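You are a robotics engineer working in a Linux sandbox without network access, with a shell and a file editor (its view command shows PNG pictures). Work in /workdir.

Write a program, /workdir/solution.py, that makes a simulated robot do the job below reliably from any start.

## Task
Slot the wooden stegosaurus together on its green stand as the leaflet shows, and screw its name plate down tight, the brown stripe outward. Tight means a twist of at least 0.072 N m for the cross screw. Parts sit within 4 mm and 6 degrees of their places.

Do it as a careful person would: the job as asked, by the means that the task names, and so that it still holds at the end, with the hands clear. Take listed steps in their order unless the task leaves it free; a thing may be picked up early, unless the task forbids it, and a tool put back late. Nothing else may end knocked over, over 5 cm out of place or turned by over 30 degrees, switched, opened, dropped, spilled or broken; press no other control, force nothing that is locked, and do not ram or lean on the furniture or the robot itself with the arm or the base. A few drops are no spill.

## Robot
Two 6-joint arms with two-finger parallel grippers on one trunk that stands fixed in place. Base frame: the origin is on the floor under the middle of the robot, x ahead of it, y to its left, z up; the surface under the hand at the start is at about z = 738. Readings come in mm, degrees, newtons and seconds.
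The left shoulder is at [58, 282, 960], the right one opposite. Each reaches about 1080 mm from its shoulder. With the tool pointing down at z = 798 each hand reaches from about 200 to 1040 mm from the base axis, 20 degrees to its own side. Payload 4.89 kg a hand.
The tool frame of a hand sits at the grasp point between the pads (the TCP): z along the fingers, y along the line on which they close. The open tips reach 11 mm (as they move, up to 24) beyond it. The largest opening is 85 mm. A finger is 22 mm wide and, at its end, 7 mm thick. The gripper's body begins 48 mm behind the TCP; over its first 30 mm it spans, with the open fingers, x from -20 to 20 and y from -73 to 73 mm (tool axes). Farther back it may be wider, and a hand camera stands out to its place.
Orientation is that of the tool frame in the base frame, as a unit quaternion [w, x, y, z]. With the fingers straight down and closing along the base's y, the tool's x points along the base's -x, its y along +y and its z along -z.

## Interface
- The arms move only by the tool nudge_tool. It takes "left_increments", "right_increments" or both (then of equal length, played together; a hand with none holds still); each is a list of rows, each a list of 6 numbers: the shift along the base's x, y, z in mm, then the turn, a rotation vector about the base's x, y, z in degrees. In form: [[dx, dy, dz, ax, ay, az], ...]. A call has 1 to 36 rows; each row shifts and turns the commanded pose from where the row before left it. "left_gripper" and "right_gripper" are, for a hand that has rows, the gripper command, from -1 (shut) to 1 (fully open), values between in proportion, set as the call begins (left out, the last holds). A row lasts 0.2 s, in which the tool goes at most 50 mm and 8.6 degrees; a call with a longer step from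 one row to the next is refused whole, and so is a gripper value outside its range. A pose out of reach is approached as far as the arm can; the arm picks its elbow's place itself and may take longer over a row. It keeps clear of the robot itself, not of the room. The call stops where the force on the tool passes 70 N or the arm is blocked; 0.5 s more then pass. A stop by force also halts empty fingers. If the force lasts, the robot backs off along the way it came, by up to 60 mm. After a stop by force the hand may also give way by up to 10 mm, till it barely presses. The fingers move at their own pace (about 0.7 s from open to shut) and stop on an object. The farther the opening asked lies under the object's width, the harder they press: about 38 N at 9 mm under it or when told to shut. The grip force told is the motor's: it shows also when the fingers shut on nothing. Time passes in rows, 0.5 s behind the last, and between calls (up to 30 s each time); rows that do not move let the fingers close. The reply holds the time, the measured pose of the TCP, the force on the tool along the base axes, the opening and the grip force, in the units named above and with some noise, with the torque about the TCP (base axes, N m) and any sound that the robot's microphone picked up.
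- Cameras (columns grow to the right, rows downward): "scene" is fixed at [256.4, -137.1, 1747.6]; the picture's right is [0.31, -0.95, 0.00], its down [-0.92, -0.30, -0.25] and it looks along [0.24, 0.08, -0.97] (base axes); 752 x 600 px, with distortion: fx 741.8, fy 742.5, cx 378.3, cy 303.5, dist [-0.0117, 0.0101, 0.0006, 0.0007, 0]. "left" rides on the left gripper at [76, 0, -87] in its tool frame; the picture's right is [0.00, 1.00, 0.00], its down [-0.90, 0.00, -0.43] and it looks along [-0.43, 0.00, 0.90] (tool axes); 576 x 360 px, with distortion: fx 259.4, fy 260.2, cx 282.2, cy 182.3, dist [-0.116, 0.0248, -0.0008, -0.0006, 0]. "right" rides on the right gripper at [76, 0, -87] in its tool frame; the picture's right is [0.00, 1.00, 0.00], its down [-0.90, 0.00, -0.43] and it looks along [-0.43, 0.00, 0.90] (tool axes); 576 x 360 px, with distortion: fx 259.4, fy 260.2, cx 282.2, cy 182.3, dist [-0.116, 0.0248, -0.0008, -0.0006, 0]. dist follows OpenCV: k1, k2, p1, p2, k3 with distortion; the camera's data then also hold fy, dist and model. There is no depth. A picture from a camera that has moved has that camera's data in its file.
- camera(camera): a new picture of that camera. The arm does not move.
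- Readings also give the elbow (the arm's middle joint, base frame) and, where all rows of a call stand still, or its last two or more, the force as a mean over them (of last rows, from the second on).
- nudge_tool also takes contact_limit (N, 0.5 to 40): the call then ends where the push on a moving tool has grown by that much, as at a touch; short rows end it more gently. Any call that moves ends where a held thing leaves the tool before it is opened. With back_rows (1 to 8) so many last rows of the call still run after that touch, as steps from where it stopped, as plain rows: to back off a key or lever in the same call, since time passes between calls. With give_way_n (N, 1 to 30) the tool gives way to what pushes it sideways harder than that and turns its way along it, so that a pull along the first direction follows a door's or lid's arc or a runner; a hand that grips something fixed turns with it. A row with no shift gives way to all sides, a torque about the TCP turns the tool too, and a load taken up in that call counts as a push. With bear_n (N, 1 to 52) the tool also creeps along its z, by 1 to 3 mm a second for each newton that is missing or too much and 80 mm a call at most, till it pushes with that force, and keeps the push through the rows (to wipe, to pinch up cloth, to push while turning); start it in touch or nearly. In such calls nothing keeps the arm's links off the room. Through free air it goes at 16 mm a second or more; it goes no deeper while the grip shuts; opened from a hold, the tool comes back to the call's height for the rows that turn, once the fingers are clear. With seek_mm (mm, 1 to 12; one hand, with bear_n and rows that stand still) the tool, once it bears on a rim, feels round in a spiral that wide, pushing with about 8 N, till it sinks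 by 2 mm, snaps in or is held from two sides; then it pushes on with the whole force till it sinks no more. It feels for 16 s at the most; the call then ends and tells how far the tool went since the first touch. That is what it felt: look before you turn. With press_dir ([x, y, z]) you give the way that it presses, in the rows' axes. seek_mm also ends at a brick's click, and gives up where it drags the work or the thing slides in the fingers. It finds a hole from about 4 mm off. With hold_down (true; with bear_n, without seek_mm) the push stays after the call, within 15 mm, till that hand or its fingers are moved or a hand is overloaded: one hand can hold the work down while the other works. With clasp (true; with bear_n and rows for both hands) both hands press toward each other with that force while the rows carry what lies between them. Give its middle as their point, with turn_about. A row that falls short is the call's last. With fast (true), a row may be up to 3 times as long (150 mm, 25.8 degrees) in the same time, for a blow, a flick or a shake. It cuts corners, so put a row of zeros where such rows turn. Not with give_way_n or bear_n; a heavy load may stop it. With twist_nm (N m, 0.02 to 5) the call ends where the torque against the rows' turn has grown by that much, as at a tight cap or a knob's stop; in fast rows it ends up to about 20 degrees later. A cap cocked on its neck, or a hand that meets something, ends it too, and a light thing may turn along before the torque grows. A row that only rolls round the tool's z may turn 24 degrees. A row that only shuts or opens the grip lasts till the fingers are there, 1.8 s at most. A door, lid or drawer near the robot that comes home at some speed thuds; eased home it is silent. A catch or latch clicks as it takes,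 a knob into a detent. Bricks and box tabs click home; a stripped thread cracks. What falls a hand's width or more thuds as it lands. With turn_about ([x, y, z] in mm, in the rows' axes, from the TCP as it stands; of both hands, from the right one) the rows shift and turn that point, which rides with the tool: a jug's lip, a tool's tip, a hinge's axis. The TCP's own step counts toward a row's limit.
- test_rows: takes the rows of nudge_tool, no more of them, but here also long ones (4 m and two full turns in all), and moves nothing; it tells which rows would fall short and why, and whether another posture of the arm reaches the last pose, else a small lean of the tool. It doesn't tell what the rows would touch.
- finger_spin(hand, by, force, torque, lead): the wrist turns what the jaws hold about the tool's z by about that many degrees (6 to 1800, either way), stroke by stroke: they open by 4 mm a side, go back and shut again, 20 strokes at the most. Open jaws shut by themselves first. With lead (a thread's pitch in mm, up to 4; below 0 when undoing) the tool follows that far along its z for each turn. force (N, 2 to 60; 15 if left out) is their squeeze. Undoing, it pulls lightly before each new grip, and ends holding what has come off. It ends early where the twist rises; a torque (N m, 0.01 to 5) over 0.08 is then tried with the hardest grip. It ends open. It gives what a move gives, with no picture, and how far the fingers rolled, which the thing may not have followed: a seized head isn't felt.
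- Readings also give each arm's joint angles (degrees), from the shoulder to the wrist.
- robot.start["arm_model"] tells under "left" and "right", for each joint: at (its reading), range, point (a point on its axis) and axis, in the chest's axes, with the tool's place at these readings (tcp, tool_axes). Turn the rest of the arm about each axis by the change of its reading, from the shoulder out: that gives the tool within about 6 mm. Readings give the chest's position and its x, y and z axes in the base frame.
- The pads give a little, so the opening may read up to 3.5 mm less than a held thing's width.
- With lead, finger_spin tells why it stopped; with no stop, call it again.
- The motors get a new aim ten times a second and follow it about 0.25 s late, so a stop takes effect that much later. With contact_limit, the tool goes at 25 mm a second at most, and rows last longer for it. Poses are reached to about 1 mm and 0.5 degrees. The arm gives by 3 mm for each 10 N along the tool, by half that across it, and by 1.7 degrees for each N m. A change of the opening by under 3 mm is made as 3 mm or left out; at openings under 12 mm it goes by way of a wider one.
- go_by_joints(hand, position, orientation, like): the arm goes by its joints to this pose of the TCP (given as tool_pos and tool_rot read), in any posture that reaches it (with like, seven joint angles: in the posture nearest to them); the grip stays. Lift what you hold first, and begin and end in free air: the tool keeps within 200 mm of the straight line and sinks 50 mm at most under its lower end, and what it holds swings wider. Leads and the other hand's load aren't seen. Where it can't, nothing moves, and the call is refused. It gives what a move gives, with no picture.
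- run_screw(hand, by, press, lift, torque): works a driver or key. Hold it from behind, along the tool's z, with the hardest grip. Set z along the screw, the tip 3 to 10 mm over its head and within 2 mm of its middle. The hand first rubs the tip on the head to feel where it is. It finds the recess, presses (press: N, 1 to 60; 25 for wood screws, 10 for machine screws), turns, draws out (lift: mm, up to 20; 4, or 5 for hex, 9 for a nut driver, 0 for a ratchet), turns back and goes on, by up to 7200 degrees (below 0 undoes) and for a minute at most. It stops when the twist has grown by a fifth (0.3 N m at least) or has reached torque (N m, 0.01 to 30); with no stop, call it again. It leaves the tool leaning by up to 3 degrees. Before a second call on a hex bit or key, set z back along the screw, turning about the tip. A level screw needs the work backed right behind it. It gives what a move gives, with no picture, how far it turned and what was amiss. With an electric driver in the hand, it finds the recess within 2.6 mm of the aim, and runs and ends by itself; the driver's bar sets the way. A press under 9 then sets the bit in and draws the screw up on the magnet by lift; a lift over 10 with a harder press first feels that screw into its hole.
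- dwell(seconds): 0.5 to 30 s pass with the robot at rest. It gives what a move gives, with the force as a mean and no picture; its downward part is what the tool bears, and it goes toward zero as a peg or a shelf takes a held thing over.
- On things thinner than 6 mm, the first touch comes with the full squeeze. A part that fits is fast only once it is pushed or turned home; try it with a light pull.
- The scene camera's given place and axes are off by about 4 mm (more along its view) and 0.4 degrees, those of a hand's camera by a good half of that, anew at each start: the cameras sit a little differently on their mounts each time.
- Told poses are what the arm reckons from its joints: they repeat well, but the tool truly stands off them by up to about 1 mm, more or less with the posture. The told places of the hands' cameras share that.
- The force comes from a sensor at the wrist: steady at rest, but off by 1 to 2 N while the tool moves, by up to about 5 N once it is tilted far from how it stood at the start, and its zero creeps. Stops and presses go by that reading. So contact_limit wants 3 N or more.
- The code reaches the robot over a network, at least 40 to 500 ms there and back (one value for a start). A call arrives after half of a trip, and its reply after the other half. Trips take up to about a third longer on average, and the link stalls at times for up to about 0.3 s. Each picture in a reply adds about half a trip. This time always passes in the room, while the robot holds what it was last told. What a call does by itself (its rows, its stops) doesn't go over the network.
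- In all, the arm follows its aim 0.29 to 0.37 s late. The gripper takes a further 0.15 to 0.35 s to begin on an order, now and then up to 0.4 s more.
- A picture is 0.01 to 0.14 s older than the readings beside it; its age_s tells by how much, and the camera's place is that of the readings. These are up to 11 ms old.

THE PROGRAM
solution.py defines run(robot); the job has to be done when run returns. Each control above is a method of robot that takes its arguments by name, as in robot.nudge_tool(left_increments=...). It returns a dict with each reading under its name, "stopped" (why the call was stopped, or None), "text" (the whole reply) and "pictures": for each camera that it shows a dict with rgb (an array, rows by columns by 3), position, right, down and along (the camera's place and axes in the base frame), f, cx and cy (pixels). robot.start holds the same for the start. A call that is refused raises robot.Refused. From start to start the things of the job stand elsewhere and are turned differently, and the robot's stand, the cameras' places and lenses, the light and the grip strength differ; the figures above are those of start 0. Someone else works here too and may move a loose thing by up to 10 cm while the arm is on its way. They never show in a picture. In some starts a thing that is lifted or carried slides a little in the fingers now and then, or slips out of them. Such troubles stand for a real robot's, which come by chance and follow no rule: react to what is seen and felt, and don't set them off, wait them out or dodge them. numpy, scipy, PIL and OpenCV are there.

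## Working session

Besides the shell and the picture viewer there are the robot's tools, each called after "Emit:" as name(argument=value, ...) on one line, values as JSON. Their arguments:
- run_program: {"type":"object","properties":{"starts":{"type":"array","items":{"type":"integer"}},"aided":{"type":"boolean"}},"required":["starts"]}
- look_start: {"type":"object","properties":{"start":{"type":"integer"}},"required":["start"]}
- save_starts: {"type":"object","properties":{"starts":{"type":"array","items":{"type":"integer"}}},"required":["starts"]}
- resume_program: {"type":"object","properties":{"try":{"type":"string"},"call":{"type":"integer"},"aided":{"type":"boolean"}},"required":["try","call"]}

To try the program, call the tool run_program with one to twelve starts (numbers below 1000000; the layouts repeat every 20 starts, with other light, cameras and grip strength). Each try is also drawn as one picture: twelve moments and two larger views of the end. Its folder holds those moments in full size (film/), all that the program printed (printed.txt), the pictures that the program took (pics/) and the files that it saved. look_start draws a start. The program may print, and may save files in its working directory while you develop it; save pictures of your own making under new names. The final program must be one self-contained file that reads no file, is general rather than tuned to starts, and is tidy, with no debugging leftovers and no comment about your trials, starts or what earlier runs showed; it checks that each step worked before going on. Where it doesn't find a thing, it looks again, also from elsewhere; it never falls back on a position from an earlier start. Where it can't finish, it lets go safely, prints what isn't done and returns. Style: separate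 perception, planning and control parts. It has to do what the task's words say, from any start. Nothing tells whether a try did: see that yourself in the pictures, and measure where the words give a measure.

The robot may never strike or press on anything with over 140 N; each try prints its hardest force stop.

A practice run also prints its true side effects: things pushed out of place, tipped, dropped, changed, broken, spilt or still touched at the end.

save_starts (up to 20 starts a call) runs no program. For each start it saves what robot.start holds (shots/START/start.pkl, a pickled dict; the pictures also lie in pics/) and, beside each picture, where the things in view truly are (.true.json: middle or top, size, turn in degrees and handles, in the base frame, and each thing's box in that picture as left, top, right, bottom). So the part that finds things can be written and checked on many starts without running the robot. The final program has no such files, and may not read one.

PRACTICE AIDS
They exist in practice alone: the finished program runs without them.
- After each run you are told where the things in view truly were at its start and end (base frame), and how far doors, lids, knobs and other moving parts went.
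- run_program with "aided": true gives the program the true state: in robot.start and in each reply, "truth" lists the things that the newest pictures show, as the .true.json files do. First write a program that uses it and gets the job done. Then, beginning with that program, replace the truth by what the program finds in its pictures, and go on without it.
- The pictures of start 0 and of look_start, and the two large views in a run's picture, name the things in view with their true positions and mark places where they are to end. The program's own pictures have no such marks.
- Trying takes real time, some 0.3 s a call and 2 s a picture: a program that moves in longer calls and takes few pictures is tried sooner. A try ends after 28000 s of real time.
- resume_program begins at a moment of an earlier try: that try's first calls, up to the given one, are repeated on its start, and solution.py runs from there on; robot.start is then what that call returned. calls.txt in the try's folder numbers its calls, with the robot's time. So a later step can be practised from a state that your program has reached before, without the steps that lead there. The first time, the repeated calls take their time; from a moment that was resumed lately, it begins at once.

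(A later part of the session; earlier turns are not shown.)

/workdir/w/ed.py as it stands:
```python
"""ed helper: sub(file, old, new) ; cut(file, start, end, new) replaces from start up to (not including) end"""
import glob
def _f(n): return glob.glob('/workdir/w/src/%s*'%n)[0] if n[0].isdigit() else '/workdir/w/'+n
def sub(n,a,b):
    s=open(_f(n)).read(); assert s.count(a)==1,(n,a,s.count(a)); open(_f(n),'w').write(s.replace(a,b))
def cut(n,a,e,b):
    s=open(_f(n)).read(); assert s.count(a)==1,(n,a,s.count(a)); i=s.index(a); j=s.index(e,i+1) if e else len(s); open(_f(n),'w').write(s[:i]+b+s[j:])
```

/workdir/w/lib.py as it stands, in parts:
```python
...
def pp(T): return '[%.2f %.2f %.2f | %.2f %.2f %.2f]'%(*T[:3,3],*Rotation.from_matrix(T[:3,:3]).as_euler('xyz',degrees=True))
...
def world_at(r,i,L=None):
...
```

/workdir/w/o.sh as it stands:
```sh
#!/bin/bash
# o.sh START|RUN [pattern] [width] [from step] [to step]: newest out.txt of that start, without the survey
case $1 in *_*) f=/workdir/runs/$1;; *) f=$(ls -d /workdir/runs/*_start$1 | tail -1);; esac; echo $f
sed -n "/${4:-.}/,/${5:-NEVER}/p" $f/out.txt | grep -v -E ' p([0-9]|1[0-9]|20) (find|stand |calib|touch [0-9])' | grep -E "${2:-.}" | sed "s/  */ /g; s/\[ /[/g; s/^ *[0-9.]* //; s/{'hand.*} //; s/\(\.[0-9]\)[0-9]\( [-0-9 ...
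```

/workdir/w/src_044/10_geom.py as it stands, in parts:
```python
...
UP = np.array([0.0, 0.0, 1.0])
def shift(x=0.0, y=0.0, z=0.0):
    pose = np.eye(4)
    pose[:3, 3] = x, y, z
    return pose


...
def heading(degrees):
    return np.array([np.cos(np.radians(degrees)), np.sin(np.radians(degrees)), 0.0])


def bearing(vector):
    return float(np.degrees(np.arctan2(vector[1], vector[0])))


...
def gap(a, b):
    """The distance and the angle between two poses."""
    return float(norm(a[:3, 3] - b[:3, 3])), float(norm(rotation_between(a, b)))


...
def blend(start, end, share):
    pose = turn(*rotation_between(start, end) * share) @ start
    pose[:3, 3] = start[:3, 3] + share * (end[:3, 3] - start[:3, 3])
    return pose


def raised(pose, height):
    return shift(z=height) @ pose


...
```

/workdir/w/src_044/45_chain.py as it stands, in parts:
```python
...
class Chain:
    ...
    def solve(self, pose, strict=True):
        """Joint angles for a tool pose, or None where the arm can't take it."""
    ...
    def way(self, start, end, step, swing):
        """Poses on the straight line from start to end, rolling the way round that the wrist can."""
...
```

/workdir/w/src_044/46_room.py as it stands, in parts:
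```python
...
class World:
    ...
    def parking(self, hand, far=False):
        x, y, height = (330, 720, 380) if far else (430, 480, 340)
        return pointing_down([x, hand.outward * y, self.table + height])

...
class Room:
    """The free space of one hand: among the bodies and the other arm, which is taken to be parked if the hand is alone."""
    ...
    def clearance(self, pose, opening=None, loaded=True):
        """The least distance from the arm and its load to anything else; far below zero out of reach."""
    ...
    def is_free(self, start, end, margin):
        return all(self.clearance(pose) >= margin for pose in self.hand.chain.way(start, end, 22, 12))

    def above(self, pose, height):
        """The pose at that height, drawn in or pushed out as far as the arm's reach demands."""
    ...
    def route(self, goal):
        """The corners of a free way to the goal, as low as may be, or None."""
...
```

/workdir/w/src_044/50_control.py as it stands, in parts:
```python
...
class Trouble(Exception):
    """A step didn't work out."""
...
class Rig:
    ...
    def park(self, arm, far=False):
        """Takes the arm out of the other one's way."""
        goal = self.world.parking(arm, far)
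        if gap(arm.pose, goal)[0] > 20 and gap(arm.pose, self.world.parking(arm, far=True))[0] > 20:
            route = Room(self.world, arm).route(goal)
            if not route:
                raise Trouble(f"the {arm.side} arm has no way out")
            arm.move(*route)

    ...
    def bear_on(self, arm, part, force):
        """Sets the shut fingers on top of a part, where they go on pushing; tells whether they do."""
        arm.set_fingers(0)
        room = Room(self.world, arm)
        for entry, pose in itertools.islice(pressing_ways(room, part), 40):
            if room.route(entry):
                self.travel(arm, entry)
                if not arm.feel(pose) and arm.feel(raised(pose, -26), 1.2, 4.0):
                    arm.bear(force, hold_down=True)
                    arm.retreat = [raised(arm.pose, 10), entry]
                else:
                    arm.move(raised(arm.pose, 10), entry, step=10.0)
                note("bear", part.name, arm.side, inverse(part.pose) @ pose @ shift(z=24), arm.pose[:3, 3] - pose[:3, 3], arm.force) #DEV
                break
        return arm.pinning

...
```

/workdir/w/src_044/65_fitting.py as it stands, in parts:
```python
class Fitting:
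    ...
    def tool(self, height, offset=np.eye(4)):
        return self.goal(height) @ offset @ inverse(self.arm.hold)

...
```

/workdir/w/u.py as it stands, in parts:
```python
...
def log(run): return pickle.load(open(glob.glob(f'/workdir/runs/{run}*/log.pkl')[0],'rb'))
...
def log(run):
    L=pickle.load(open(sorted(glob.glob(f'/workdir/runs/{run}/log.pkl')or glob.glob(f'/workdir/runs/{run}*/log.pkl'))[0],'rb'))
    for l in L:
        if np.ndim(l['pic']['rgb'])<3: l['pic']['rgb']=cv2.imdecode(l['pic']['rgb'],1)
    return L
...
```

```bash
cd /workdir/w; cat src/45_chain.py src/46_room.py
```

```text
# ======================================================================================
# Planning: reach, free space, viewpoints and grips
# ======================================================================================
class Chain:
    """The joints of one arm, kept in the posture that it starts in."""

    def __init__(self, model, chest):
        self.used = [i for i, axis in enumerate(model["axis"]) if norm(axis) > 0.5]
        self.rest = np.array(model["at"], float)[self.used]
        self.limits = np.array(model["range"], float)[self.used] + [5, -5]
        self.limits[2, 1], self.limits[4] = 157, (25, 150)
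        self.points = apply(chest, np.array(model["point"])[self.used])
        self.axes = unit(np.array(model["axis"])[self.used]) @ chest[:3, :3].T
        self.rest_tool = chest @ frame(model["tcp"], model["tool_axes"][2], model["tool_axes"][1])

    def forward(self, joints):
        """The tool's pose, and a point on and the direction of each joint's axis."""
        motion, points, axes = np.eye(4), [], []
        for point, axis, angle in zip(self.points, self.axes, joints - self.rest):
            points.append(apply(motion, point))
            axes.append(motion[:3, :3] @ axis)
            step = turn(*axis * angle)
            step[:3, 3] = point - step[:3, :3] @ point
            motion = motion @ step
        return motion @ self.rest_tool, np.array(points), np.array(axes)

    def solve(self, pose, strict=True):
        """Joint angles for a tool pose, or None where the arm can't take it."""
        joints = self.rest.copy()
        for _ in range(40):
            tool, points, axes = self.forward(joints)
            miss = np.r_[(pose[:3, 3] - tool[:3, 3]) / 300, np.cross(tool[:3, 2], pose[:3, 2])]
            if norm(miss) < 1e-4:
                break
            swing = axes[:5] - np.outer(axes[:5] @ tool[:3, 2], tool[:3, 2])
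            slope = np.c_[np.cross(axes[:5], tool[:3, 3] - points[:5]) / 300, swing].T
            step = np.linalg.solve(slope.T @ slope + 1e-4 * np.eye(5), slope.T @ miss)
            joints[:5] += np.degrees(step) * min(1.0, 0.5 / np.abs(step).max())
        roll = np.arctan2(np.cross(tool[:3, 0], pose[:3, 0]) @ axes[5], tool[:3, 0] @ pose[:3, 0])
        joints[5] = (joints[5] + np.degrees(roll) + 180) % 360 - 180
        within = np.all(joints >= self.limits[:, 0]) and np.all(joints <= self.limits[:, 1])
        return joints if not strict or (within and norm(miss) < 1e-3) else None

    def way(self, start, end, step, swing):
        """Poses on the straight line from start to end, rolling the way round that the wrist can."""
        distance, angle = gap(start, end)
        first, last = self.solve(start, False), self.solve(end, False)
        if angle < 25 and abs(first[5] - last[5]) < 120:
            count = int(max(1, np.ceil(distance / step), np.ceil(angle / swing)))
            return [blend(start, end, (i + 1) / count) for i in range(count)]
        errors = [inverse(self.forward(joints)[0]) @ pose for joints, pose in ((first, start), (last, end))]
        count = int(max(np.ceil(distance / step), np.ceil(angle / swing), 1))
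        while True:
            poses = []
            for share in np.linspace(0, 1, count + 1):
                pose = self.forward(first + share * (last - first))[0] @ blend(*errors, share)
                pose[:3, 3] = start[:3, 3] + share * (end[:3, 3] - start[:3, 3])
                poses.append(pose)
            widest = max(gap(a, b)[1] for a, b in zip(poses, poses[1:]))
            if widest <= swing:
                return poses[1:]
            count = int(np.ceil(count * widest / swing))



class Hand:
    """The state of an arm: its gripper, its camera, its load and the pose that it is bound for.

    Hold is the load's pose in the tool frame as last seen, and gripped the one that it had when it was taken or last slid.
    """

    LINK_RADIUS = 58.0

    def __init__(self, side, start):
        self.side, self.outward = side, 1 if side == "left" else -1
        chest = frame(start["chest position"], start["chest axes"][2], start["chest axes"][1])
        self.chain = Chain(start["arm_model"][side], chest)
        self.load = self.hold = self.gripped = self.bound = None
        self.offset = np.eye(4)
        self.read(start)
        self.lens = start["pictures"][side]
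        self.mount, self.correction = inverse(self.pose) @ camera_pose(self.lens), np.eye(4)

    def read(self, reply):
        told = shift(*reply[f"{self.side}_tool_pos"])
        told[:3, :3] = Rotation.from_quat(np.roll(reply[f"{self.side}_tool_rot"], -1)).as_matrix()
        self.pose = told @ self.offset
        self.width = float(reply[f"{self.side}_width"])
        self.opening = float(np.clip(round(self.width), 0, FULL_OPENING))
        self.force = np.array(reply[f"{self.side}_contact_force"], float)
        self.torque = np.array(reply[f"{self.side}_torque"], float)
        if self.load:
            self.load.pose = self.pose @ self.hold

    def limbs(self, joints):
        """Points along the middle of the upper arm, of the forearm and of the wrist."""
        corners = self.chain.forward(joints)[1]
        upper_arm = [corners[0], corners[1], corners[2] + corners[1] - corners[0], corners[2]]
        return [np.vstack([np.linspace(a, b, int(norm(b - a) / 40) + 2) for a, b in zip(line, line[1:])])
                for line in (upper_arm, corners[2:4], corners[3:])]

    def balls(self, pose):
        """The arm as an obstacle: rows of x, y, z and radius."""
        limbs = np.vstack(self.limbs(self.chain.solve(pose, strict=False)))
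        return np.vstack([as_balls(apply(pose, hand_skin(self.opening)), 8), as_balls(limbs, self.LINK_RADIUS + 15)])

    def screens(self, other, pose=None):
        """The blocks of both hands that may stand in the view of this one's camera."""
        pose = self.pose if pose is None else pose
        own = [(block.moved(pose), 0.4 if i < 2 else 2.0) for i, block in enumerate(hand_blocks(self.opening)[:-3])]
        return own + [(block.moved(other.pose), 0.8 if i < 2 else 2.5) for i, block in enumerate(hand_blocks(other.opening))]


def as_balls(points, radius):
    return np.c_[points, np.full(len(points), radius)]


class World:
    """All that is known: the height of the table, the bodies by name, and the two hands."""

    def __init__(self, hands):
        self.hands, self.table, self.bodies = hands, USUAL_TABLE, {}
        self.bench = shift(600, 0, USUAL_TABLE)
        self.fence = as_balls(np.linspace((0, 0, 700), (0, 0, 1300), 20), 60)

    def fence_off(self):
        """Marks the workplaces to either side as taken: by low things in front and by tall ones at the back."""
        stand, leaflet = self.bodies["stand"], self.bodies.get("leaflet")
        yaws = [bearing(body.pose[:3, 0]) % 180 - 90 for body in (stand, leaflet) if body]
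        self.bench = shift(*stand.middle[:2], self.table) @ turn(z=np.mean(yaws))
        grid = itertools.product(range(-160, 480, 40), range(460, 800, 40), range(0, 300, 40), (1, -1))
        points = [(x, side * y, z) for x, y, z, side in grid if z < 1.4 * (x - 150) or (z == 0 and y > 500)]
        self.fence = np.vstack([self.fence, as_balls(apply(self.bench, points), 30)])

    def parking(self, hand, far=False):
        x, y, height = (330, 720, 380) if far else (430, 480, 340)
        return pointing_down([x, hand.outward * y, self.table + height])

    def other(self, hand):
        return self.hands[hand is self.hands[0]]

    def besides(self, *bodies):
        return [body for body in self.bodies.values() if body not in bodies]

    def group(self, body):
        """The body, followed by all that it bears."""
        return [body] + [rider for other in self.bodies.values() if other.base is body for rider in self.group(other)]

    def move(self, body, pose):
        motion = pose @ inverse(body.pose)
        for member in self.group(body):
            moved = motion @ member.pose
            member.pose = frame(moved[:3, 3], moved[:3, 2], moved[:3, 1])

    def enter(self, body):
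        """Takes note of a body that was found and of what it sits in; what it bore is taken to have moved with it."""
        known = self.bodies.setdefault(body.name, body)
        self.move(known, body.pose)
        known.base, known.lost = None, False
        holder, seat = self.bodies.get(HOLDERS.get(body.name)), SEATS.get(body.name)
        if holder and known.pose[2, 2] > 0.99 and holder.shape.box.moved(holder.pose).distance([known.pose[:3, 3]])[0] < 0:
            known.base = holder
        elif seat and seat.is_ready(self) and seat.has_entered(self, known):
            known.base = self.bodies[seat.base]
        return known


class Room:
    """The free space of one hand: among the bodies and the other arm, which is taken to be parked if the hand is alone."""

    MARGIN = 14.0

    def __init__(self, world, hand, without=(), alone=False):
        self.world, self.hand = world, hand
        bodies = world.besides(hand.load, *without)
        balls = [as_balls(body.cloud, 12 if body.name == "leaflet" else 0) for body in bodies]
        other = world.other(hand)
        poses = [world.parking(other)] if alone else [other.pose, other.bound]
        self.balls = np.vstack([world.fence, *balls, *[other.balls(pose) for pose in poses if pose is not None]])

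    def clearance(self, pose, opening=None, loaded=True):
        """The least distance from the arm and its load to anything else; far below zero out of reach."""
        hand = self.hand
        joints = hand.chain.solve(pose)
        if joints is None:
            return -1000.0
        opening = hand.opening if opening is None else opening
        upper_arm, forearm, wrist = hand.limbs(joints)
        skin, links = apply(pose, hand_skin(opening)), np.vstack([forearm, wrist])
        least = min(skin[:, 2].min(), links[:, 2].min() - hand.LINK_RADIUS) - self.world.table
        least = min(least, min(cdist(skin, upper_arm).min(), cdist(wrist, upper_arm).min() - hand.LINK_RADIUS) - 85)
        high = self.balls[self.balls[:, 2] + self.balls[:, 3] > links[:, 2].min() - 2 * hand.LINK_RADIUS]
        if len(high):
            least = min(least, (cdist(links, high[:, :3]) - high[:, 3]).min() - hand.LINK_RADIUS)
        points = apply(inverse(pose), self.balls[:, :3])
        for block in hand_blocks(opening):
            near = norm(points - block.middle) - self.balls[:, 3] < block.radius + 2 * self.MARGIN
            if near.any():
                least = min(least, (block.distance(points[near]) - self.balls[near, 3]).min())
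        if hand.load and loaded:
            shape, points = hand.load.shape, apply(inverse(hand.hold), points)
            near = shape.box.distance(points) - self.balls[:, 3] < 2 * self.MARGIN
            least = (cdist(shape.cloud, points[near]) - self.balls[near, 3]).min(initial=least)
            least = min(least, apply(pose @ hand.hold, shape.cloud)[:, 2].min() - self.world.table)
        return float(min(least, 2 * self.MARGIN))

    def is_free(self, start, end, margin):
        return all(self.clearance(pose) >= margin for pose in self.hand.chain.way(start, end, 22, 12))

    def above(self, pose, height):
        """The pose at that height, drawn in or pushed out as far as the arm's reach demands."""
        inward = unit((self.hand.chain.points[0] - pose[:3, 3]) * (1, 1, 0))
        for distance in (0, 15, 30, -30, 60, -60, 100, 150):
            higher = shift(*(distance * inward + (height - pose[2, 3]) * UP)) @ pose
            if self.hand.chain.solve(higher) is not None:
                return higher
        return pose

    def route(self, goal):
        """The corners of a free way to the goal, as low as may be, or None."""
        start = self.hand.pose
        leave, arrive = (min(self.clearance(pose) - 1.5, self.MARGIN / 2) for pose in (start, goal))
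        if arrive < -3:
            return None
        short = gap(start, goal)[0] < 60
        if self.is_free(start, goal, min(leave, arrive) if short else self.MARGIN):
            return [goal]
        lowest = max(start[2, 3], goal[2, 3])
        for height in np.arange(lowest, max(lowest + 1, self.world.table + 430), 30):
            up, over = self.above(start, height), self.above(goal, height)
            if self.is_free(up, over, self.MARGIN) and self.is_free(start, up, leave) and self.is_free(over, goal, arrive):
                return [up, over, goal]
        return None

    def _outlooks(self, target, eye, yaws):
        """Tool poses that have the target in view from this eye, each with a cost."""
        mount = self.hand.mount
        for yaw, across, down in itertools.product(yaws, (0, -0.45, 0.45), (-0.15, -0.38)):
            upright = pointing_down([0, 0, 0], yaw)
            ray, wanted = (upright @ mount)[:3, :3] @ unit([across, down, 1]), unit(target - eye)
            lean = angle_between(ray, wanted)
            if lean < 50:
                pose = turn(*unit(np.cross(ray, wanted)) * lean) @ upright
                pose = shift(*(eye - (pose @ mount)[:3, 3])) @ pose
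                yield lean / 30 + 1.5 * abs(across) - down + gap(pose, self.hand.pose)[1] / 120, pose

    def viewpoint(self, points, stations, subject=None, share=0.7, yaws=range(-180, 180, 30)):
        """A free pose from which the hand's camera sees that share of the points, else the most, else None.

        A station is the camera's bearing, elevation and distance from the points; earlier ones are preferred.
        """
        target, hand = (points.min(0) + points.max(0)) / 2, self.hand
        options = []
        for rank, (azimuth, elevation, distance) in enumerate(stations):
            eye = target + distance * (np.cos(np.radians(elevation)) * heading(azimuth) + np.sin(np.radians(elevation)) * UP)
            outlooks = sorted(self._outlooks(target, eye, yaws), key=lambda option: option[0])[:14]
            options += [(cost + 0.4 * rank, pose) for cost, pose in outlooks]
        best, most = None, 0.0 if share else -1.0
        for _, pose in sorted(options, key=lambda option: option[0]):
            if self.clearance(pose) < self.MARGIN + 2 or hand.chain.solve(pose)[2] > 150:
                continue
            camera = Camera(hand.lens, pose @ hand.mount, hand.screens(self.world.other(hand), pose))
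            seen = camera.shows(points, self.world.besides(subject)).mean()
            if seen > most + 0.05 and self.route(pose):
                best, most = pose, seen
                if seen >= share:
                    break
        return best
```

View /workdir/runs/044_start107/film.png

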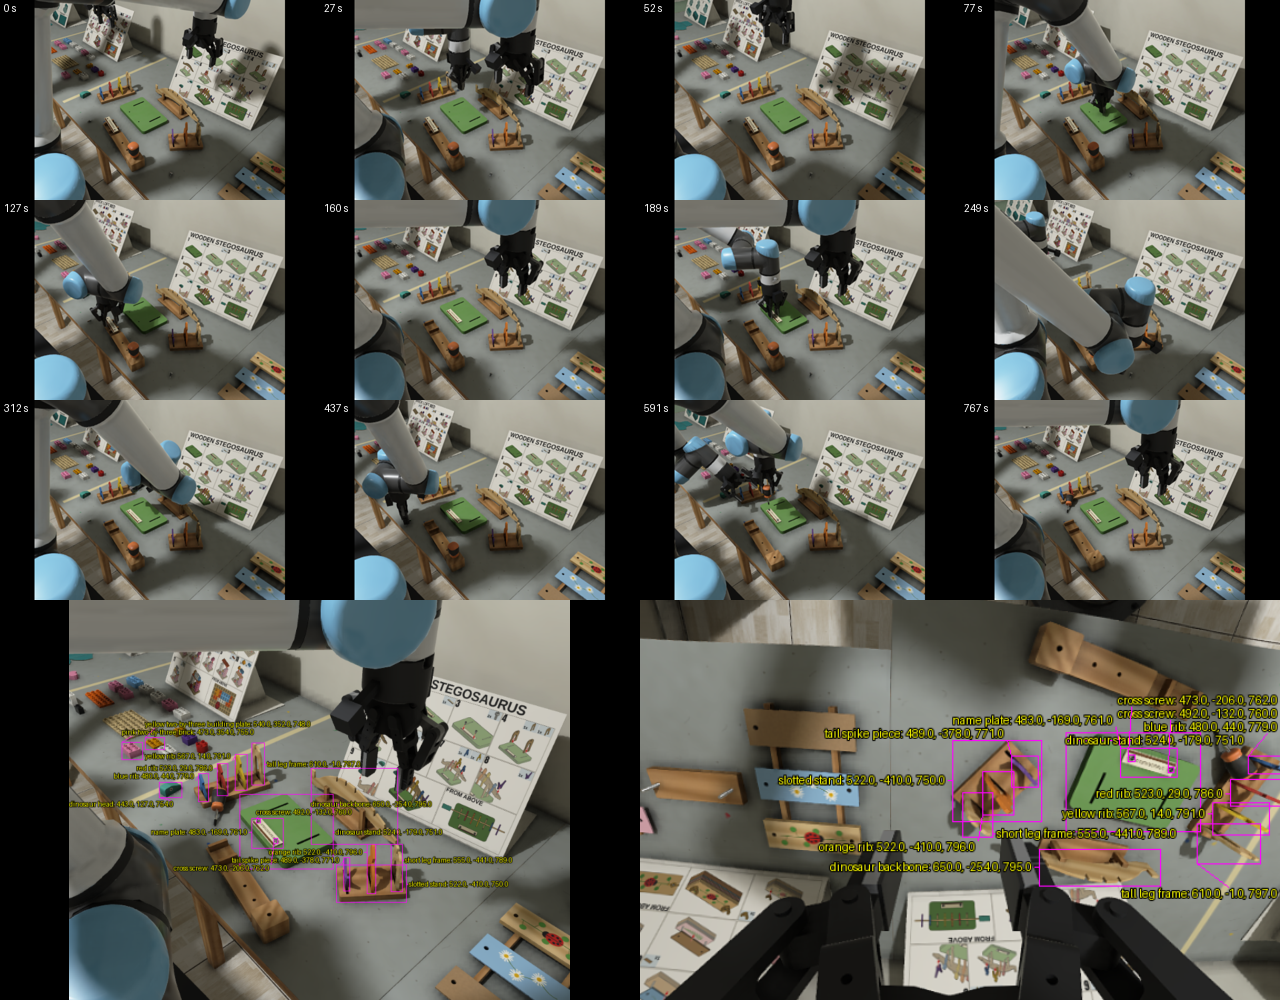

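```bash
cd /workdir/w; cat > t45.py <<'EOF'
from lib import *
for r,i in (('044_start107',61),('044_start107',63),('044_start109',64),('044_start109',125),('044_start74',86)):
    L=log(r);w=world_at(r,i,L);h=w.hands[0];R=Room(w,h);g=w.parking(h)
    print(r,i,pp(h.pose),h.chain.solve(h.pose,False),'start',R.clearance(h.pose),'goal',R.clearance(g),R.route(g) is not None, 'right',pp(w.hands[1].pose))
    st=h.pose;leave=min(R.clearance(st)-1.5,7);low=max(st[2,3],g[2,3])
    for z in np.arange(low,w.table+430,30):
        up,ov=R.above(st,z),R.above(g,z)
        print('  ',z,pp(up),np.array([R.clearance(p) for p in h.chain.way(st,up,22,12)]).round(),np.array([R.clearance(p) for p in h.chain.way(up,ov,22,12)]).round())
EOF
python t45.py
```

```text
044_start107 61 [623.70 -137.30 843.00 | -140.69 -0.48 115.86] [ 26.01  61.93  40.46  75.28  60.38 -45.25] start 18.21419182094246 goal 28.0 False right [493.30 -131.80 858.80 | -179.68 -0.56 -149.15]
   1082.4733453712347 [602.37 -116.20 1082.47 | -140.69 -0.48 115.86] [27. 22. 14. 10.  5. -0. -0.  6.  9.  7.  7.] [11. 16. 21. 25. 28. 28. 28. 28. 28. 28. 28. 28. 28. 28. 28. 28. 28. 28. 28. 28. 28. 28. 28. 28. 28. 28. 28. 28. 28.]
   1112.4733453712347 [581.04 -95.11 1112.47 | -140.69 -0.48 115.86] [ 25.  21.  10.   4.  -1.  -8. -11.  -7.   3.   3.   1.   1.  -2.] [ 3.  9. 14. 25. 28. 28. 28. 28. 28. 28. 28. 28. 28. 28. 28. 28. 28. 28. 28. 28. 28. 28. 28. 28. 28. 28. 28. 28.]
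   1142.4733453712347 [581.04 -95.11 1142.47 | -140.69 -0.48 115.86] [26. 20. 10.  5. -1. -7. -8. -3.  4.  3.  3.  0. -1.  2.] [ 5. 10. 15. 24. 28. 28. 28. 28. 28. 28. 28. 28. 28. 28. 28. 28. 28. 28. 28. 28. 28. 28. 28. 28. 28. 28. 28. 28.]
044_start107 63 [623.80 -137.30 842.90 | -140.69 -0.48 115.86] [ 26.    61.95  40.44  75.27  60.38 -45.25] start 18.081239127671385 goal 28.0 False right [492.50 -131.20 860.20 | -179.18 -0.47 -148.79]
   1082.4733453712347 [602.47 -116.21 1082.47 | -140.69 -0.48 115.86] [28. 25. 16. 11.  7.  2.  1.  7. 10.  8.  8.] [12. 17. 22. 26. 28. 28. 28. 28. 28. 28. 28. 28. 28. 28. 28. 28. 28. 28. 28. 28. 28. 28. 28. 28. 28. 28. 28. 28. 28.]
   1112.4733453712347 [581.14 -95.11 1112.47 | -140.69 -0.48 115.86] [27. 23. 12.  6.  1. -6. -9. -6.  3.  3.  2.  0. -1.] [ 5. 10. 16. 24. 28. 28. 28. 28. 28. 28. 28. 28. 28. 28. 28. 28. 28. 28. 28. 28. 28. 28. 28. 28. 28. 28. 28. 28.]
   1142.4733453712347 [581.14 -95.11 1142.47 | -140.69 -0.48 115.86] [28. 23. 12.  7.  1. -5. -7. -2.  5.  4.  3.  1.  1.  0.] [ 6. 11. 16. 24. 28. 28. 28. 28. 28. 28. 28. 28. 28. 28. 28. 28. 28. 28. 28. 28. 28. 28. 28. 28. 28. 28. 28. 28.]
044_start109 64 [766.80 -178.30 827.90 | 179.71 54.06 -176.03] [ 40.5   67.56  56.98 168.92 124.8   30.05] start 6.739793305435198 goal 28.0 False right [828.90 -150.90 852.40 | -179.15 -2.59 172.76]
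   1075.5733453712346 [766.80 -178.30 1075.57 | 179.71 54.06 -176.03] [  0.   1.  -7. -13. -18. -34. -44. -60. -65. -54. -69. -75.] [-67. -66. -64. -54. -41. -26.  -8.  12.  28.  28.  28.  28.  28.  28.  28.  28.  28.  28.  28.  28.  28.  28.  28.  28.  28.  28.  28.  28.  28.  28.  28.  28.  28.
  28.]
   1105.5733453712346 [766.80 -178.30 1105.57 | 179.71 54.06 -176.03] [  0.   1.  -8. -14. -20. -37. -48. -65. -61. -60. -74. -74. -68.] [-68. -71. -76. -62. -41. -19.  -3.  15.  28.  28.  28.  28.  28.  28.  28.  28.  28.  28.  28.  28.  28.  28.  28.  28.  28.  28.  28.  28.  28.  28.  28.  28.  28.
  28.]
   1135.5733453712346 [766.80 -178.30 1135.57 | 179.71 54.06 -176.03] [  0.   1. -10. -14. -23. -39. -51. -68. -58. -65. -77. -74. -62. -44.] [-48. -52. -56. -48. -31. -12.   7.  28.  28.  28.  28.  28.  28.  28.  28.  28.  28.  28.  28.  28.  28.  28.  28.  28.  28.  28.  28.  28.  28.  28.  28.  28.  28.
  28.]
044_start109 125 [926.90 -42.80 927.70 | -154.48 21.55 158.66] [ 13.46  69.73  21.3  108.82  61.82  -8.32] start 10.918510551593378 goal 28.0 False right [875.00 -157.00 937.40 | -179.28 35.42 171.32]
   1075.5733453712346 [900.44 -28.67 1075.57 | -154.48 21.55 158.66] [ 6. 17. 18. 22. 28. 28. 28.] [28. 28. 28. 28. 28. 28. 28. 28. 28. 28. 28. 28. 28. 28. 28. 28. 28. 28. 28. 28. 28. 28. 28. 28. 28. 28. 28. 28. 28. 28. 28. 28.]
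   1105.5733453712346 [873.97 -14.54 1105.57 | -154.48 21.55 158.66] [ 5. 14. 13. 15. 24. 27. 28. 28. 28.] [28. 28. 28. 28. 28. 28. 28. 28. 28. 28. 28. 28. 28. 28. 28. 28. 28. 28. 28. 28. 28. 28. 28. 28. 28. 28. 28. 28. 28. 28. 28.]
   1135.5733453712346 [873.97 -14.54 1135.57 | -154.48 21.55 158.66] [ 5. 16. 14. 18. 26. 28. 28. 28. 28. 28.] [28. 28. 28. 28. 28. 28. 28. 28. 28. 28. 28. 28. 28. 28. 28. 28. 28. 28. 28. 28. 28. 28. 28. 28. 28. 28. 28. 28. 28. 28. 28.]
044_start74 86 [557.10 114.60 811.70 | 141.89 8.51 26.04] [   3.07   28.89  126.65  169.85   53.43 -143.17] start 13.81615081771351 goal 28.0 False right [644.80 61.20 859.30 | -179.94 0.34 -160.66]
   1070.0733453712346 [557.10 114.60 1070.07 | 141.89 8.51 26.04] [ 10.  10.   3.  -9. -16. -22. -24. -27. -28. -30. -26. -23.] [-3. 19. 28. 28. 28. 28. 28. 28. 28. 28. 28. 28. 28. 28. 28. 28. 28. 28.]
   1100.0733453712346 [557.10 114.60 1100.07 | 141.89 8.51 26.04] [ 10.  10.   5.  -7. -15. -20. -24. -24. -29. -31. -29. -26. -19.  -9.] [ 9. 28. 28. 28. 28. 28. 28. 28. 28. 28. 28. 28. 28. 28. 28. 28. 28. 28.]
   1130.0733453712346 [557.10 114.60 1130.07 | 141.89 8.51 26.04] [ 10.  10.   3.  -8. -15. -21. -24. -26. -28. -31. -27. -25. -15.  -6.  -3.] [10. 28. 28. 28. 28. 28. 28. 28. 28. 28. 28. 28. 28. 28. 28. 28. 28. 28.]
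```

```bash
cd /workdir/w; cat > e1.py <<'EOF'
from ed import *
sub('46','''    def route(self, goal):
        """The corners of a free way to the goal, as low as may be, or None."""
        start = self.hand.pose
''','''    def route(self, goal, start=None):
        """The corners of a free way to the goal, as low as may be, or None."""
        start = self.hand.pose if start is None else start
''')
sub('46','''    def _outlooks(self''','''    def detour(self, goal):
        """A route that first leads aside, from under or behind the other arm, or None."""
        start = self.hand.pose
        toward, leave = bearing((goal - start)[:3, 3]), min(self.clearance(start) - 1.5, self.MARGIN / 3)
        for distance, swing, rise in itertools.product((60, 130, 220), (0, 45, -45, 90, -90, 135, -135), (40, 0, 90)):
            aside = shift(*distance * heading(toward + swing) + rise * UP) @ start
            for corner in (blend(start, aside, 0.5), raised(start, rise)) if self.clearance(aside) > self.MARGIN else ():
                rest = self.is_free(start, corner, leave) and self.is_free(corner, aside, leave) and self.route(goal, aside)
                if rest:
                    return [corner, aside, *rest]
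        return None

    def _outlooks(self''')
sub('50','''            route = Room(self.world, arm).route(goal)
            if not route:
                raise Trouble(f"the {arm.side} arm has no way out")''','''            room = Room(self.world, arm)
            route = room.route(goal) or room.detour(goal)
            if not route:
                raise Trouble(f"the {arm.side} arm has no way out")''')
sub('50','''        if not route:
            raise Trouble(f"the {arm.side} arm has no free way")''','''        route = route or Room(self.world, arm).detour(goal)
        if not route:
            raise Trouble(f"the {arm.side} arm has no free way")''')
EOF
python e1.py; cat > t45.py <<'EOF'
from lib import *
import time,sys
n=0
for r in sorted(x.split('/')[-1] for x in glob.glob('/workdir/runs/04[024]_*'))[int(sys.argv[1])::2]:
    L=log(r);last={}
    for i,l in enumerate(L):
        if i<22: continue
        T=tool(l,l['h'])
        if l['h'] in last and gap(T,last[l['h']])[0]<5: continue
        last[l['h']]=T
        w=world_at(r,i,L);h=w.hands[l['h']=='right'];R=Room(w,h);g=w.parking(h);n+=1
        if not R.route(g):
            t=time.time();d=R.detour(g);print(r,i,l['tag'],h.side,bool(h.load),'%.1f'%R.clearance(h.pose),d and ((d[0]-h.pose)[:3,3].round(),(d[1]-h.pose)[:3,3].round()),'%.1fs'%(time.time()-t),flush=True)
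print(n)
EOF
export OMP_NUM_THREADS=1 OPENBLAS_NUM_THREADS=1; timeout 560 python t45.py 0 > r0.txt & timeout 560 python t45.py 1 > r1.txt; wait; cat r0.txt r1.txt | sed 's/array//g; s/  */ /g'
```

```text
040_start65 310 put backbone right True 14.0 (([ 3., -65., 20.]), ([ 5., -130., 40.])) 5.6s
040_start65 311 put backbone right True 5.0 (([ 3., -65., 20.]), ([ 5., -130., 40.])) 5.0s
040_start65 313 put backbone right True 1.6 (([ 2., -65., 20.]), ([ 4., -130., 40.])) 5.2s
040_start65 315 put backbone right True 0.5 (([ 2., -65., 20.]), ([ 4., -130., 40.])) 3.6s
042_start70 56 put screwdriver left False 20.3 (([-11., 28., 0.]), ([-21., 56., 0.])) 0.2s
044_start107 57 put screwdriver left False 18.2 (([14., 27., 20.]), ([28., 53., 40.])) 2.1s
044_start73 140 put tail spikes right True 0.6 (([ -5., -30., 20.]), ([-10., -59., 40.])) 0.1s
1116
040_start67 273 pass screwdriver right True 16.6 (([ -8., -29., 20.]), ([-16., -58., 40.])) 0.1s
040_start67 284 put screwdriver left True -13.6 (([ 4., 30., 0.]), ([ 7., 60., 0.])) 0.3s
040_start67 285 put screwdriver left True -6.1 (([ 3., 30., 0.]), ([ 7., 60., 0.])) 0.3s
042_start71 139 put head right False 26.0 (([-11., -28., 20.]), ([-21., -56., 40.])) 0.2s
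044_start109 96 put backbone right True 15.1 (([-24., -18., 0.]), ([-49., -35., 0.])) 0.6s
044_start109 97 put backbone right True 5.0 (([-24., -18., 20.]), ([-49., -35., 40.])) 0.2s
044_start109 99 put backbone right True 1.0 (([-24., -17., 20.]), ([-49., -35., 40.])) 0.2s
044_start109 101 put backbone right True 0.4 (([-24., -17., 20.]), ([-49., -35., 40.])) 0.2s
1043
```

```bash
cd /workdir/w; cat > t46.py <<'EOF'
from lib import *
import time
for r,i in (('044_start107',61),('044_start107',63),('044_start109',64),('044_start109',125),('044_start74',86)):
    L=log(r);w=world_at(r,i,L);h=w.hands[0];R=Room(w,h);g=w.parking(h)
    t=time.time();d=R.detour(g);print(r,i,L[i]['tag'],h.side,bool(h.load),'%.1f'%R.clearance(h.pose),d and ((d[0]-h.pose)[:3,3].round(),(d[1]-h.pose)[:3,3].round()),'%.1fs'%(time.time()-t),flush=True)
EOF
python t46.py; ./o.sh 107 . 190 "STEP fit name plate" "STEP find screw 1"; ./o.sh 109 . 190 "STEP tighten screw 1" "STEP put back" | grep -v sighted
```

```text
044_start107 61 put screwdriver left False 18.2 (array([14., 27., 20.]), array([28., 53., 40.])) 2.1s
044_start107 63 put screwdriver left False 18.1 (array([14., 27., 20.]), array([28., 53., 40.])) 2.1s
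044_start109 64 put screwdriver left False 6.7 (array([-14.,  27.,   0.]), array([-27.,  53.,   0.])) 0.2s
044_start109 125 put yellow rib left False 10.9 (array([-21.,  22.,  20.]), array([-41.,  43.,  40.])) 0.2s
044_start74 86 put short legs left False 13.8 (array([-10.,  28.,  20.]), array([-20.,  57.,  40.])) 0.1s
/workdir/runs/044_start107
c56 p20 STEP fit name plate
c56 p20 plan name plate right [0.0 0.0 24.0 | 180.0 0.0 0.0] 0.00
c59 p21 hover name plate 0.68 [385.5 -144.3 762.7 | -0.0 0.0 -105.8] [0.3 -0.3 0.0 | -0.0 0.0 -0.0]
c59 p21 TRUTH ame plate [386 -144 765] y-106 t0 rel[-6. -144. 6.]
c65 p21 grasp name plate 22.1 22 [0. 0.4 -1. ]
c69 p22 sighted [-0.6 0.2 0.7 | -0.0 -0.4 0.1] [0.6 0.7]
c71 p23 sighted [0.1 -0.1 0.1 | 0.0 -0.1 0.0] [0.6 0.6]
c74 p23 lined 1 [-0.0 0.1 3.5 | -0.0 -0.0 0.2] [-0.1 0.9 -0.6]
c75 p23 laid [-0.6 0.3 1.2 | -0.0 -0.0 0.2] [-0.5 0.2 0.5]
c78 p24 seated name plate 0.68 [-1.0 0.7 0.0 | 0.0 0.0 0.1]
c78 p24 TRUTH ame plate [485 -170 761] y-102 t0 rel[-1. -42. 2.]
c78 p24 TROUBLE the name plate doesn't sit right
c79 p24 STEP fit name plate
c79 p24 plan name plate left [0.0 0.0 24.0 | 180.0 0.0 180.0] 0.00
c83 p25 hover name plate 0.44 [484.4 -170.6 758.7 | -0.0 0.0 -102.0] [0.7 -0.0 0.2 | 0.0 -0.0 -0.1]
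c83 p25 TRUTH ame plate [485 -170 761] y-102 t0 rel[-1. -42. 2.]
c86 p25 low -1.65
c89 p25 grasp name plate 22.1 22 [-0.4 -0.1 0.2]
c93 p26 sighted [-0.6 -0.3 0.2 | -0.0 0.6 -0.2] [0.4 0.5]
c95 p27 sighted [-0.2 -0.2 0.0 | 0.0 -0.4 0.1] [0.5 0.5]
c98 p27 lined 1 [-0.3 -0.0 3.9 | 0.2 -0.1 0.2] [-0.3 -0.1 0. ]
c99 p27 laid [-0.2 -0.1 1.5 | 0.0 -0.1 0.2] [-0.4 -0.8 0.1]
c102 p28 seated name plate 0.48 [-0.4 -0.1 0.0 | 0.0 0.0 0.1]
c102 p28 TRUTH ame plate [484 -171 761] y-102 t0 rel[-0. -43. 2.]
c102 p28 TROUBLE the name plate isn't where it was
c104 p28 STEP fit name plate
c111 p31 find stand 0.70 [526.0 -179.9 758.4 | 0.0 0.0 -102.0]
c111 p31 find name plate 0.63 [484.1 -170.6 758.5 | 0.0 0.0 -101.5]
c111 p31 TRUTH ame plate [484 -171 761] y-102 t0 rel[-0. -43. 2.]
c111 p31 STEP find screw 1
/workdir/runs/044_start109
c213 p55 STEP tighten screw 1
c213 p55 plan screwdriver right [0.0 0.0 85.4 | 180.0 0.0 90.0] 0.00
c216 p56 hover screwdriver 0.43 [749.6 -337.7 738.2 | 0.0 -0.0 87.4] [0.8 -0.0 -0.0 | 0.0 -0.0 0.0]
c216 p56 TRUTH rewdriver [750 -335 789] y80 t83 rel[235. -93. 36.]
c219 p56 grasp screwdriver 31.3 33 [-1.2 1.1 0.4]
c233 p60 > run_screw ['turned: 872.0']
c233 p60 driven [-0.8 2.1 2.1 | -2.2 -0.4 -163.7] [0.3 0.4 -0.5]
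c235 p60 hangs [-1.5 1.2 -0.4] [-0.7 1.4 -1.4]
c241 p60 bear stand left [60.8 -34.4 18.2 | -179.9 53.9 -78.3] [0.1 0.3 -8.1] [-3.5 2.8 17.6]
c245 p61 TRUTH ame plate [834 -112 755] y-98 t0 rel[0. -43. 2.]; oss screw [829 -150 756] y174 t0 rel[38. -43. 3.]; oss screw [840 -75 754] y61 t0 rel[-37. -43. 1.]
c251 p62 > run_screw ['turned: 411.0', 'stopped: the twist has grown']
c251 p62 driven [0.5 1.6 -6.2 | 0.9 1.1 -34.8] [0.1 -1. 1.9]
c253 p62 hangs [-1.1 1.4 -0.5] [-1.4 1. -1.6]
c259 p62 bear stand left [60.8 -34.4 18.2 | -179.9 53.9 -78.0] [-0.6 0.2 -8.1] [-2.3 2.4 18.6]
c263 p63 TRUTH ame plate [833 -113 755] y-97 t0 rel[-1. -43. 2.]; oss screw [829 -151 756] y174 t0 rel[37. -43. 3.]; oss screw [838 -76 753] y7 t0 rel[-38. -43. 0.]
c263 p63 STEP tighten screw 2
c263 p63 plan screwdriver right [0.3 -0.0 85.7 | -179.5 -0.7 89.9] 0.00
c268 p65 TROUBLE the left arm has no way out
c270 p65 STEP tighten screw 2
c270 p65 plan screwdriver right [0.2 -0.3 85.4 | -179.5 -1.9 89.9] 0.00
c275 p67 TROUBLE the left arm has no way out
c277 p67 STEP tighten screw 2
c277 p67 plan screwdriver right [0.0 -0.1 85.2 | -179.9 -1.0 89.9] 0.00
c282 p69 TROUBLE the left arm has no way out
c284 p69 STEP tighten screw 2
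c284 p69 plan screwdriver right [0.1 -0.4 85.5 | -179.4 -1.8 89.9] 0.00
c292 p71 > run_screw ['turned: 210.0']
c292 p71 driven [-0.5 0.6 2.5 | -0.9 0.6 -119.3] [-0.4 -0.3 -0.5]
c299 p72 > run_screw ['turned: 633.0']
c299 p72 driven [-2.8 1.4 0.9 | -2.0 0.2 -113.3] [-0.1 -0.7 -0.3]
c306 p73 > run_screw ['turned: 237.0', 'stopped: the twist has grown']
c306 p73 driven [1.5 0.6 -4.9 | -1.2 -1.2 69.9] [-0.3 0.8 2.6]
c307 p73 slack -0.1 0.02
c309 p73 STEP put back screwdriver
```

```bash
cd /workdir/w; ./o.sh 75 . 230 "STEP fit backbone" "STEP fit red" | grep -v TRUTH; ./o.sh 76 . 230 "STEP fit backbone" "STEP fit red"
```

```text
/workdir/runs/044_start75
c314 p75 STEP fit backbone
c314 p75 plan backbone right [17.4 0.0 80.3 | 180.0 12.0 0.0] 0.80
c319 p76 hover backbone 0.61 [893.6 -6.1 744.8 | -0.0 -0.0 -83.7] [-0.9 -0.5 -0.0 | -0.0 -0.0 -0.2]
c322 p76 grasp backbone 4.8 5.00 [0.6 -0.4 0.7]
c329 p78 sighted [0.5 0.0 0.2 | 0.0 0.0 -0.0] [0.6 0.5 0.7 0.6 0.4 0.5 0.6 0.6] [-0.0 -0.0 0.0 | -0.0 0.7 0.2] [0.0 -0.0 -0.0 | -0.0 -0.5 -0.0]
c332 p80 sighted [-0.1 0.0 0.7 | 0.0 0.0 0.0] [0.6 0.5 0.7 0.6 0.3 0.5 0.5 0.6] [-0.0 0.0 -0.1 | -0.0 0.6 0.2] [0.0 0.0 0.0 | -0.0 -0.4 -0.0]
c335 p80 touch [-3.8 3.0 25.0 | -0.0 -0.8 0.1] [0. 0.1 0.4]
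c336 p80 swept [3.5 3.3 20.5 | 0.1 -0.0 0.0] [-1.3 1.5 5.7]
c338 p80 hangs [0.6 -0.4 0.4] [0.6 -0.9 -2.7]
c344 p80 bear stand left [2.0 -11.0 14.0 | -140.0 -0.0 -27.2] [-0.1 0.1 -11.4] [-0.9 1.8 17.9]
c351 p83 sighted [-1.2 0.4 0.0 | -0.1 0.9 0.0] [0.6 0.6 0.7 0.7 0.3 0.7 0.6 0.6] [-0.0 -0.1 0.0 | 0.0 0.5 0.1] [0.2 0.1 6.5 | -0.2 -1.0 -0.0]
c354 p85 sighted [0.4 -0.3 -0.4 | 0.0 -0.2 0.0] [0.6 0.6 0.7 0.7 0.3 0.7 0.6 0.6] [-0.0 -0.0 0.0 | -0.0 0.6 0.0] [0.4 0.6 7.4 | -1.1 -0.2 -0.0]
c357 p85 touch [-4.5 3.2 27.4 | 0.1 -0.7 -0.0] [0.1 -0.2 1.1]
c358 p85 swept [2.9 3.4 20.8 | 0.2 0.3 -0.0] [-0.2 0. 8.8]
c360 p85 hangs [0.8 -0.7 -0.6] [0.5 -0.6 -1.6]
c366 p85 bear stand left [2.0 -11.0 14.0 | -140.0 -0.0 -27.4] [-0.0 -1.2 -11.4] [-2. 2.3 19.5]
c373 p88 sighted [-0.6 0.1 -0.1 | 0.1 0.8 -0.0] [0.6 0.5 0.7 0.6 0.3 0.5 0.6 0.6] [0.0 0.0 -0.2 | 0.0 -0.6 0.2] [0.2 -0.1 7.2 | -0.4 -0.8 -0.1]
c376 p90 sighted [-0.0 0.3 0.1 | -0.0 -0.0 0.0] [0.6 0.5 0.7 0.6 0.2 0.5 0.6 0.6] [0.1 0.0 -0.0 | 0.0 -0.6 0.2] [0.1 -0.1 8.2 | -0.5 0.0 -0.0]
c379 p90 touch [-5.8 3.7 24.3 | 0.2 -0.8 -0.0] [0.2 -0.1 2.5]
c380 p90 swept [4.6 3.7 22.9 | -0.0 0.1 -0.2] [-0.2 -1. 9.4]
c382 p90 TROUBLE the backbone didn't go in
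c383 p90 STEP fit backbone
c389 p90 bear tall legs left [-0.0 -0.1 111.0 | 179.5 -0.2 153.4] [-0.7 -1.6 -18.2 ] [-1.7 -0.2 14.9]
c396 p93 inspected tall legs 0.69 [0.0 0.0 0.1 | 0.0 -0.1 -0.2]
c396 p93 plan backbone right [16.0 -0.4 80.6 | 179.8 10.2 -0.0] 0.00
c402 p95 sighted [0.7 -0.3 0.7 | 0.0 -0.0 -0.0] [0.6 0.5 0.7 0.6 0.3 0.5 0.6 0.6] [0.0 -0.1 0.0 | 0.0 0.3 0.1] [0.1 -0.0 0.1 | -0.1 -0.1 -0.1]
c405 p97 sighted [-0.4 -0.0 -0.1 | -0.0 -0.1 0.0] [0.6 0.5 0.7 0.6 0.3 0.5 0.6 0.6 ] [-0.0 0.0 -0.1 | -0.0 0.3 0.1] [0.1 -0.0 0.0 | -0.0 -0.2 -0.0]
c408 p97 touch [-4.2 2.9 25.3 | -0.0 -0.6 0.0] [-0.4 -0.3 0.4]
c409 p97 swept [4.8 3.2 21.3 | 0.0 -0.1 -0.0] [-1.5 0.9 5.7]
c411 p97 hangs [0.7 -0.6 1. ] [0.1 -0.6 -1.8]
c417 p97 bear stand left [2.1 -11.1 14.0 | -140.0 0.0 -29.3] [-0.4 -0.5 -11.2] [-1.3 2. 17.9]
c424 p100 sighted [1.2 0.1 -0.5 | -0.0 -0.9 -0.0] [0.6 0.5 0.7 0.6 0.3 0.5 0.6 0.5] [-0.0 0.0 -0.0 | -0.0 0.4 0.2] [0.4 0.2 0.9 | -0.3 -1.3 0.0]
c427 p102 sighted [-0.4 -0.3 0.1 | 0.0 0.0 0.0] [0.6 0.5 0.7 0.6 0.3 0.5 0.6 0.6] [-0.0 0.0 -0.1 | -0.0 0.4 0.2] [0.3 0.2 0.8 | -0.2 -1.4 0.1]
c430 p102 touch [-4.2 3.4 25.0 | 0.1 -1.1 0.3] [0.1 -0.4 1.5]
c431 p102 swept [3.5 3.2 19.8 | -0.0 0.1 -0.1] [0.3 1.9 3.1]
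c433 p104 sighted [0.9 0.0 0.0 | 0.0 -0.6 -0.0] [0.6 0.5 0.7 0.6 0.3 0.5 0.6 0.5] [0.0 0.0 0.0 | -0.0 -0.8 0.2] [0.0 0.2 0.0 | -0.0 0.6 0.0]
c436 p106 sighted [0.2 0.1 -0.1 | 0.0 -0.1 -0.0] [0.6 0.5 0.6 0.6 0.0 0.5 0.6 0.5] [0.1 0.0 0.2 | -0.0 -1.2 0.1] [-0.1 -0.0 0.2 | 0.0 1.1 0.0]
c436 p106 bridge [-1.5 0.2 6.7 | 0.0 0.1 -0.0] [-0.9 2.5 4.3]
c437 p106 pressed [-0.5 0.5 0.4 | 0.0 -0.0 -0.0] [-1.7 -1.8 9.2]
c441 p108 seated backbone 0.61 [-0.6 0.0 0.3 | 0.0 -0.1 0.0] short legs 0.56 [0.0 0.0 0.4 | 0.0 -0.6 0.1] tall legs 0.57 [-0.0 0.0 0.5 | -0.0 0.6 0.1]
c441 p108 STEP fit red rib
/workdir/runs/044_start76
c363 p85 STEP fit backbone
c363 p85 plan backbone left [14.0 0.0 80.6 | 180.0 0.0 180.0] 0.00
c366 p86 hover backbone 0.71 [842.1 59.6 750.2 | -0.1 -0.0 -75.9] [-0.4 -0.4 0.0 | -0.1 -0.0 -0.1]
c366 p86 TRUTH backbone [846 46 790] y-76 t0 rel[-19. 125. 36.]
c369 p86 grasp backbone 4.9 5.00 [0.7 -0.6 0.7]
c376 p88 sighted [0.5 -0.3 0.5 | -0.0 -0.3 0.0] [0.7 0.5 0.7 0.6 0.5 0.5 0.6 0.5] [0.0 -0.0 -0.2 | -0.0 0.1 0.2] [0.0 0.2 0.2 | -0.1 0.3 -0.0]
c379 p90 sighted [-0.3 -0.3 0.1 | -0.0 0.1 0.0] [0.7 0.5 0.7 0.6 0.6 0.5 0.4 0.5] [0.1 -0.0 -0.2 | -0.0 0.2 0.2] [-0.0 0.2 0.2 | -0.0 0.3 -0.0]
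c382 p90 touch [-4.1 3.2 29.8 | 0.2 -0.5 0.2] [0.2 0.2 0.7]
c383 p90 swept [3.9 1.9 18.8 | 0.0 -0.2 -0.2] [0.1 1.2 3. ]
c385 p92 sighted [0.4 0.3 -5.3 | -0.0 -0.3 0.0] [0.8 0.5 0.7 0.7 0.6 0.5 0.0 0.5] [-0.1 -0.0 0.0 | 0.0 1.7 0.0] [0.2 0.0 0.0 | -0.0 -1.6 -0.1]
c388 p94 sighted [0.0 -0.1 -0.3 | 0.0 -0.1 -0.0] [0.8 0.5 0.7 0.6 0.6 0.5 0. 0.4] [0.1 -0.0 -0.0 | 0.0 0.2 0.0] [0.1 -0.0 -0.0 | 0.0 -0.3 -0.0]
c388 p94 bridge [-0.6 -0.5 4.6 | 0.0 0.0 -0.1] [0.3 1.5 3.4]
c389 p94 pressed [-0.3 -0.2 0.0 | 0.2 -0.2 -0.1] [0.7 0.3 1.9]
c393 p96 seated backbone 0.64 [-0.4 -0.0 0.0 | 0.0 -0.1 -0.0] short legs 0.58 [0.1 -0.0 -0.1 | -0.0 0.5 0.0] tall legs 0.57 [0.1 0.1 -0.0 | -0.0 -0.4 -0.0]
c393 p96 TRUTH leg frame [738 76 785] y93 t1 rel[-64. 19. 31.]; leg frame [746 -51 793] y94 t1 rel[63. 19. 39.]; backbone [742 -1 827] y-87 t0 rel[13. 18. 73.]
c393 p96 STEP fit red rib
```

```bash
cd /workdir/runs; for d in 039* 040* 042* 044*; do echo $d $(sed -n '/STEP fit backbone/,/STEP fit red/p' $d/out.txt | grep -E " (touch|swept|bridge|pushed|pressed) " | sed -E 's/.* (touch|swept|bridge|pushed|pressed) \[([^ ]*) ([^ ]*) ([^ ]*) .*/\1 \4/' | sed -E 's/touch/| T/; s/swept/S/; s/bridge/B/; s/pushed/u/; s/pressed/P/' | tr '\n' ' '); done
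```

```text
039_start60 | T 24.95 S 18.57 B 6.32 P 0.64
039_start61
039_start62
039_start63 | T 25.27 S 19.18 B 4.49 P 0.22
039_start64 | T 25.07 S 18.22 B 4.59 P 0.33
039_start69
040_start61 | T 24.58 S 19.91 B 11.70 P 1.14
040_start62
040_start65 | T 25.19 S 19.39 B 4.86 P 0.07
040_start67
040_start68 | T 25.98 S 18.74 B 6.10 P 1.10
040_start69
042_start70 | T 25.00 S 18.97 B 6.67 P 0.39
042_start71 | T 25.41 S 20.36 B 11.98 u 12.16 u 7.64 P 0.52
042_start72 | T 24.92 S 18.99 B 4.79 P 0.42
042_start82 | T 24.22 S 18.87 B 11.44 u 11.30 u 4.89 P -0.09
042_start87
042_start89
044_start107
044_start109 | T 25.05 S 20.24 B 4.90 P 0.08
044_start73 | T 25.12 S 20.04 B 6.51 P 0.10
044_start74 | T 25.36 S 19.94 B 10.65 P -0.37
044_start75 | T 25.05 S 20.59 | T 27.45 S 20.86 | T 24.31 S 22.96 | T 25.38 S 21.31 | T 25.06 S 19.83 B 6.78 P 0.43
044_start76 | T 29.85 S 18.84 B 4.66 P 0.08
```

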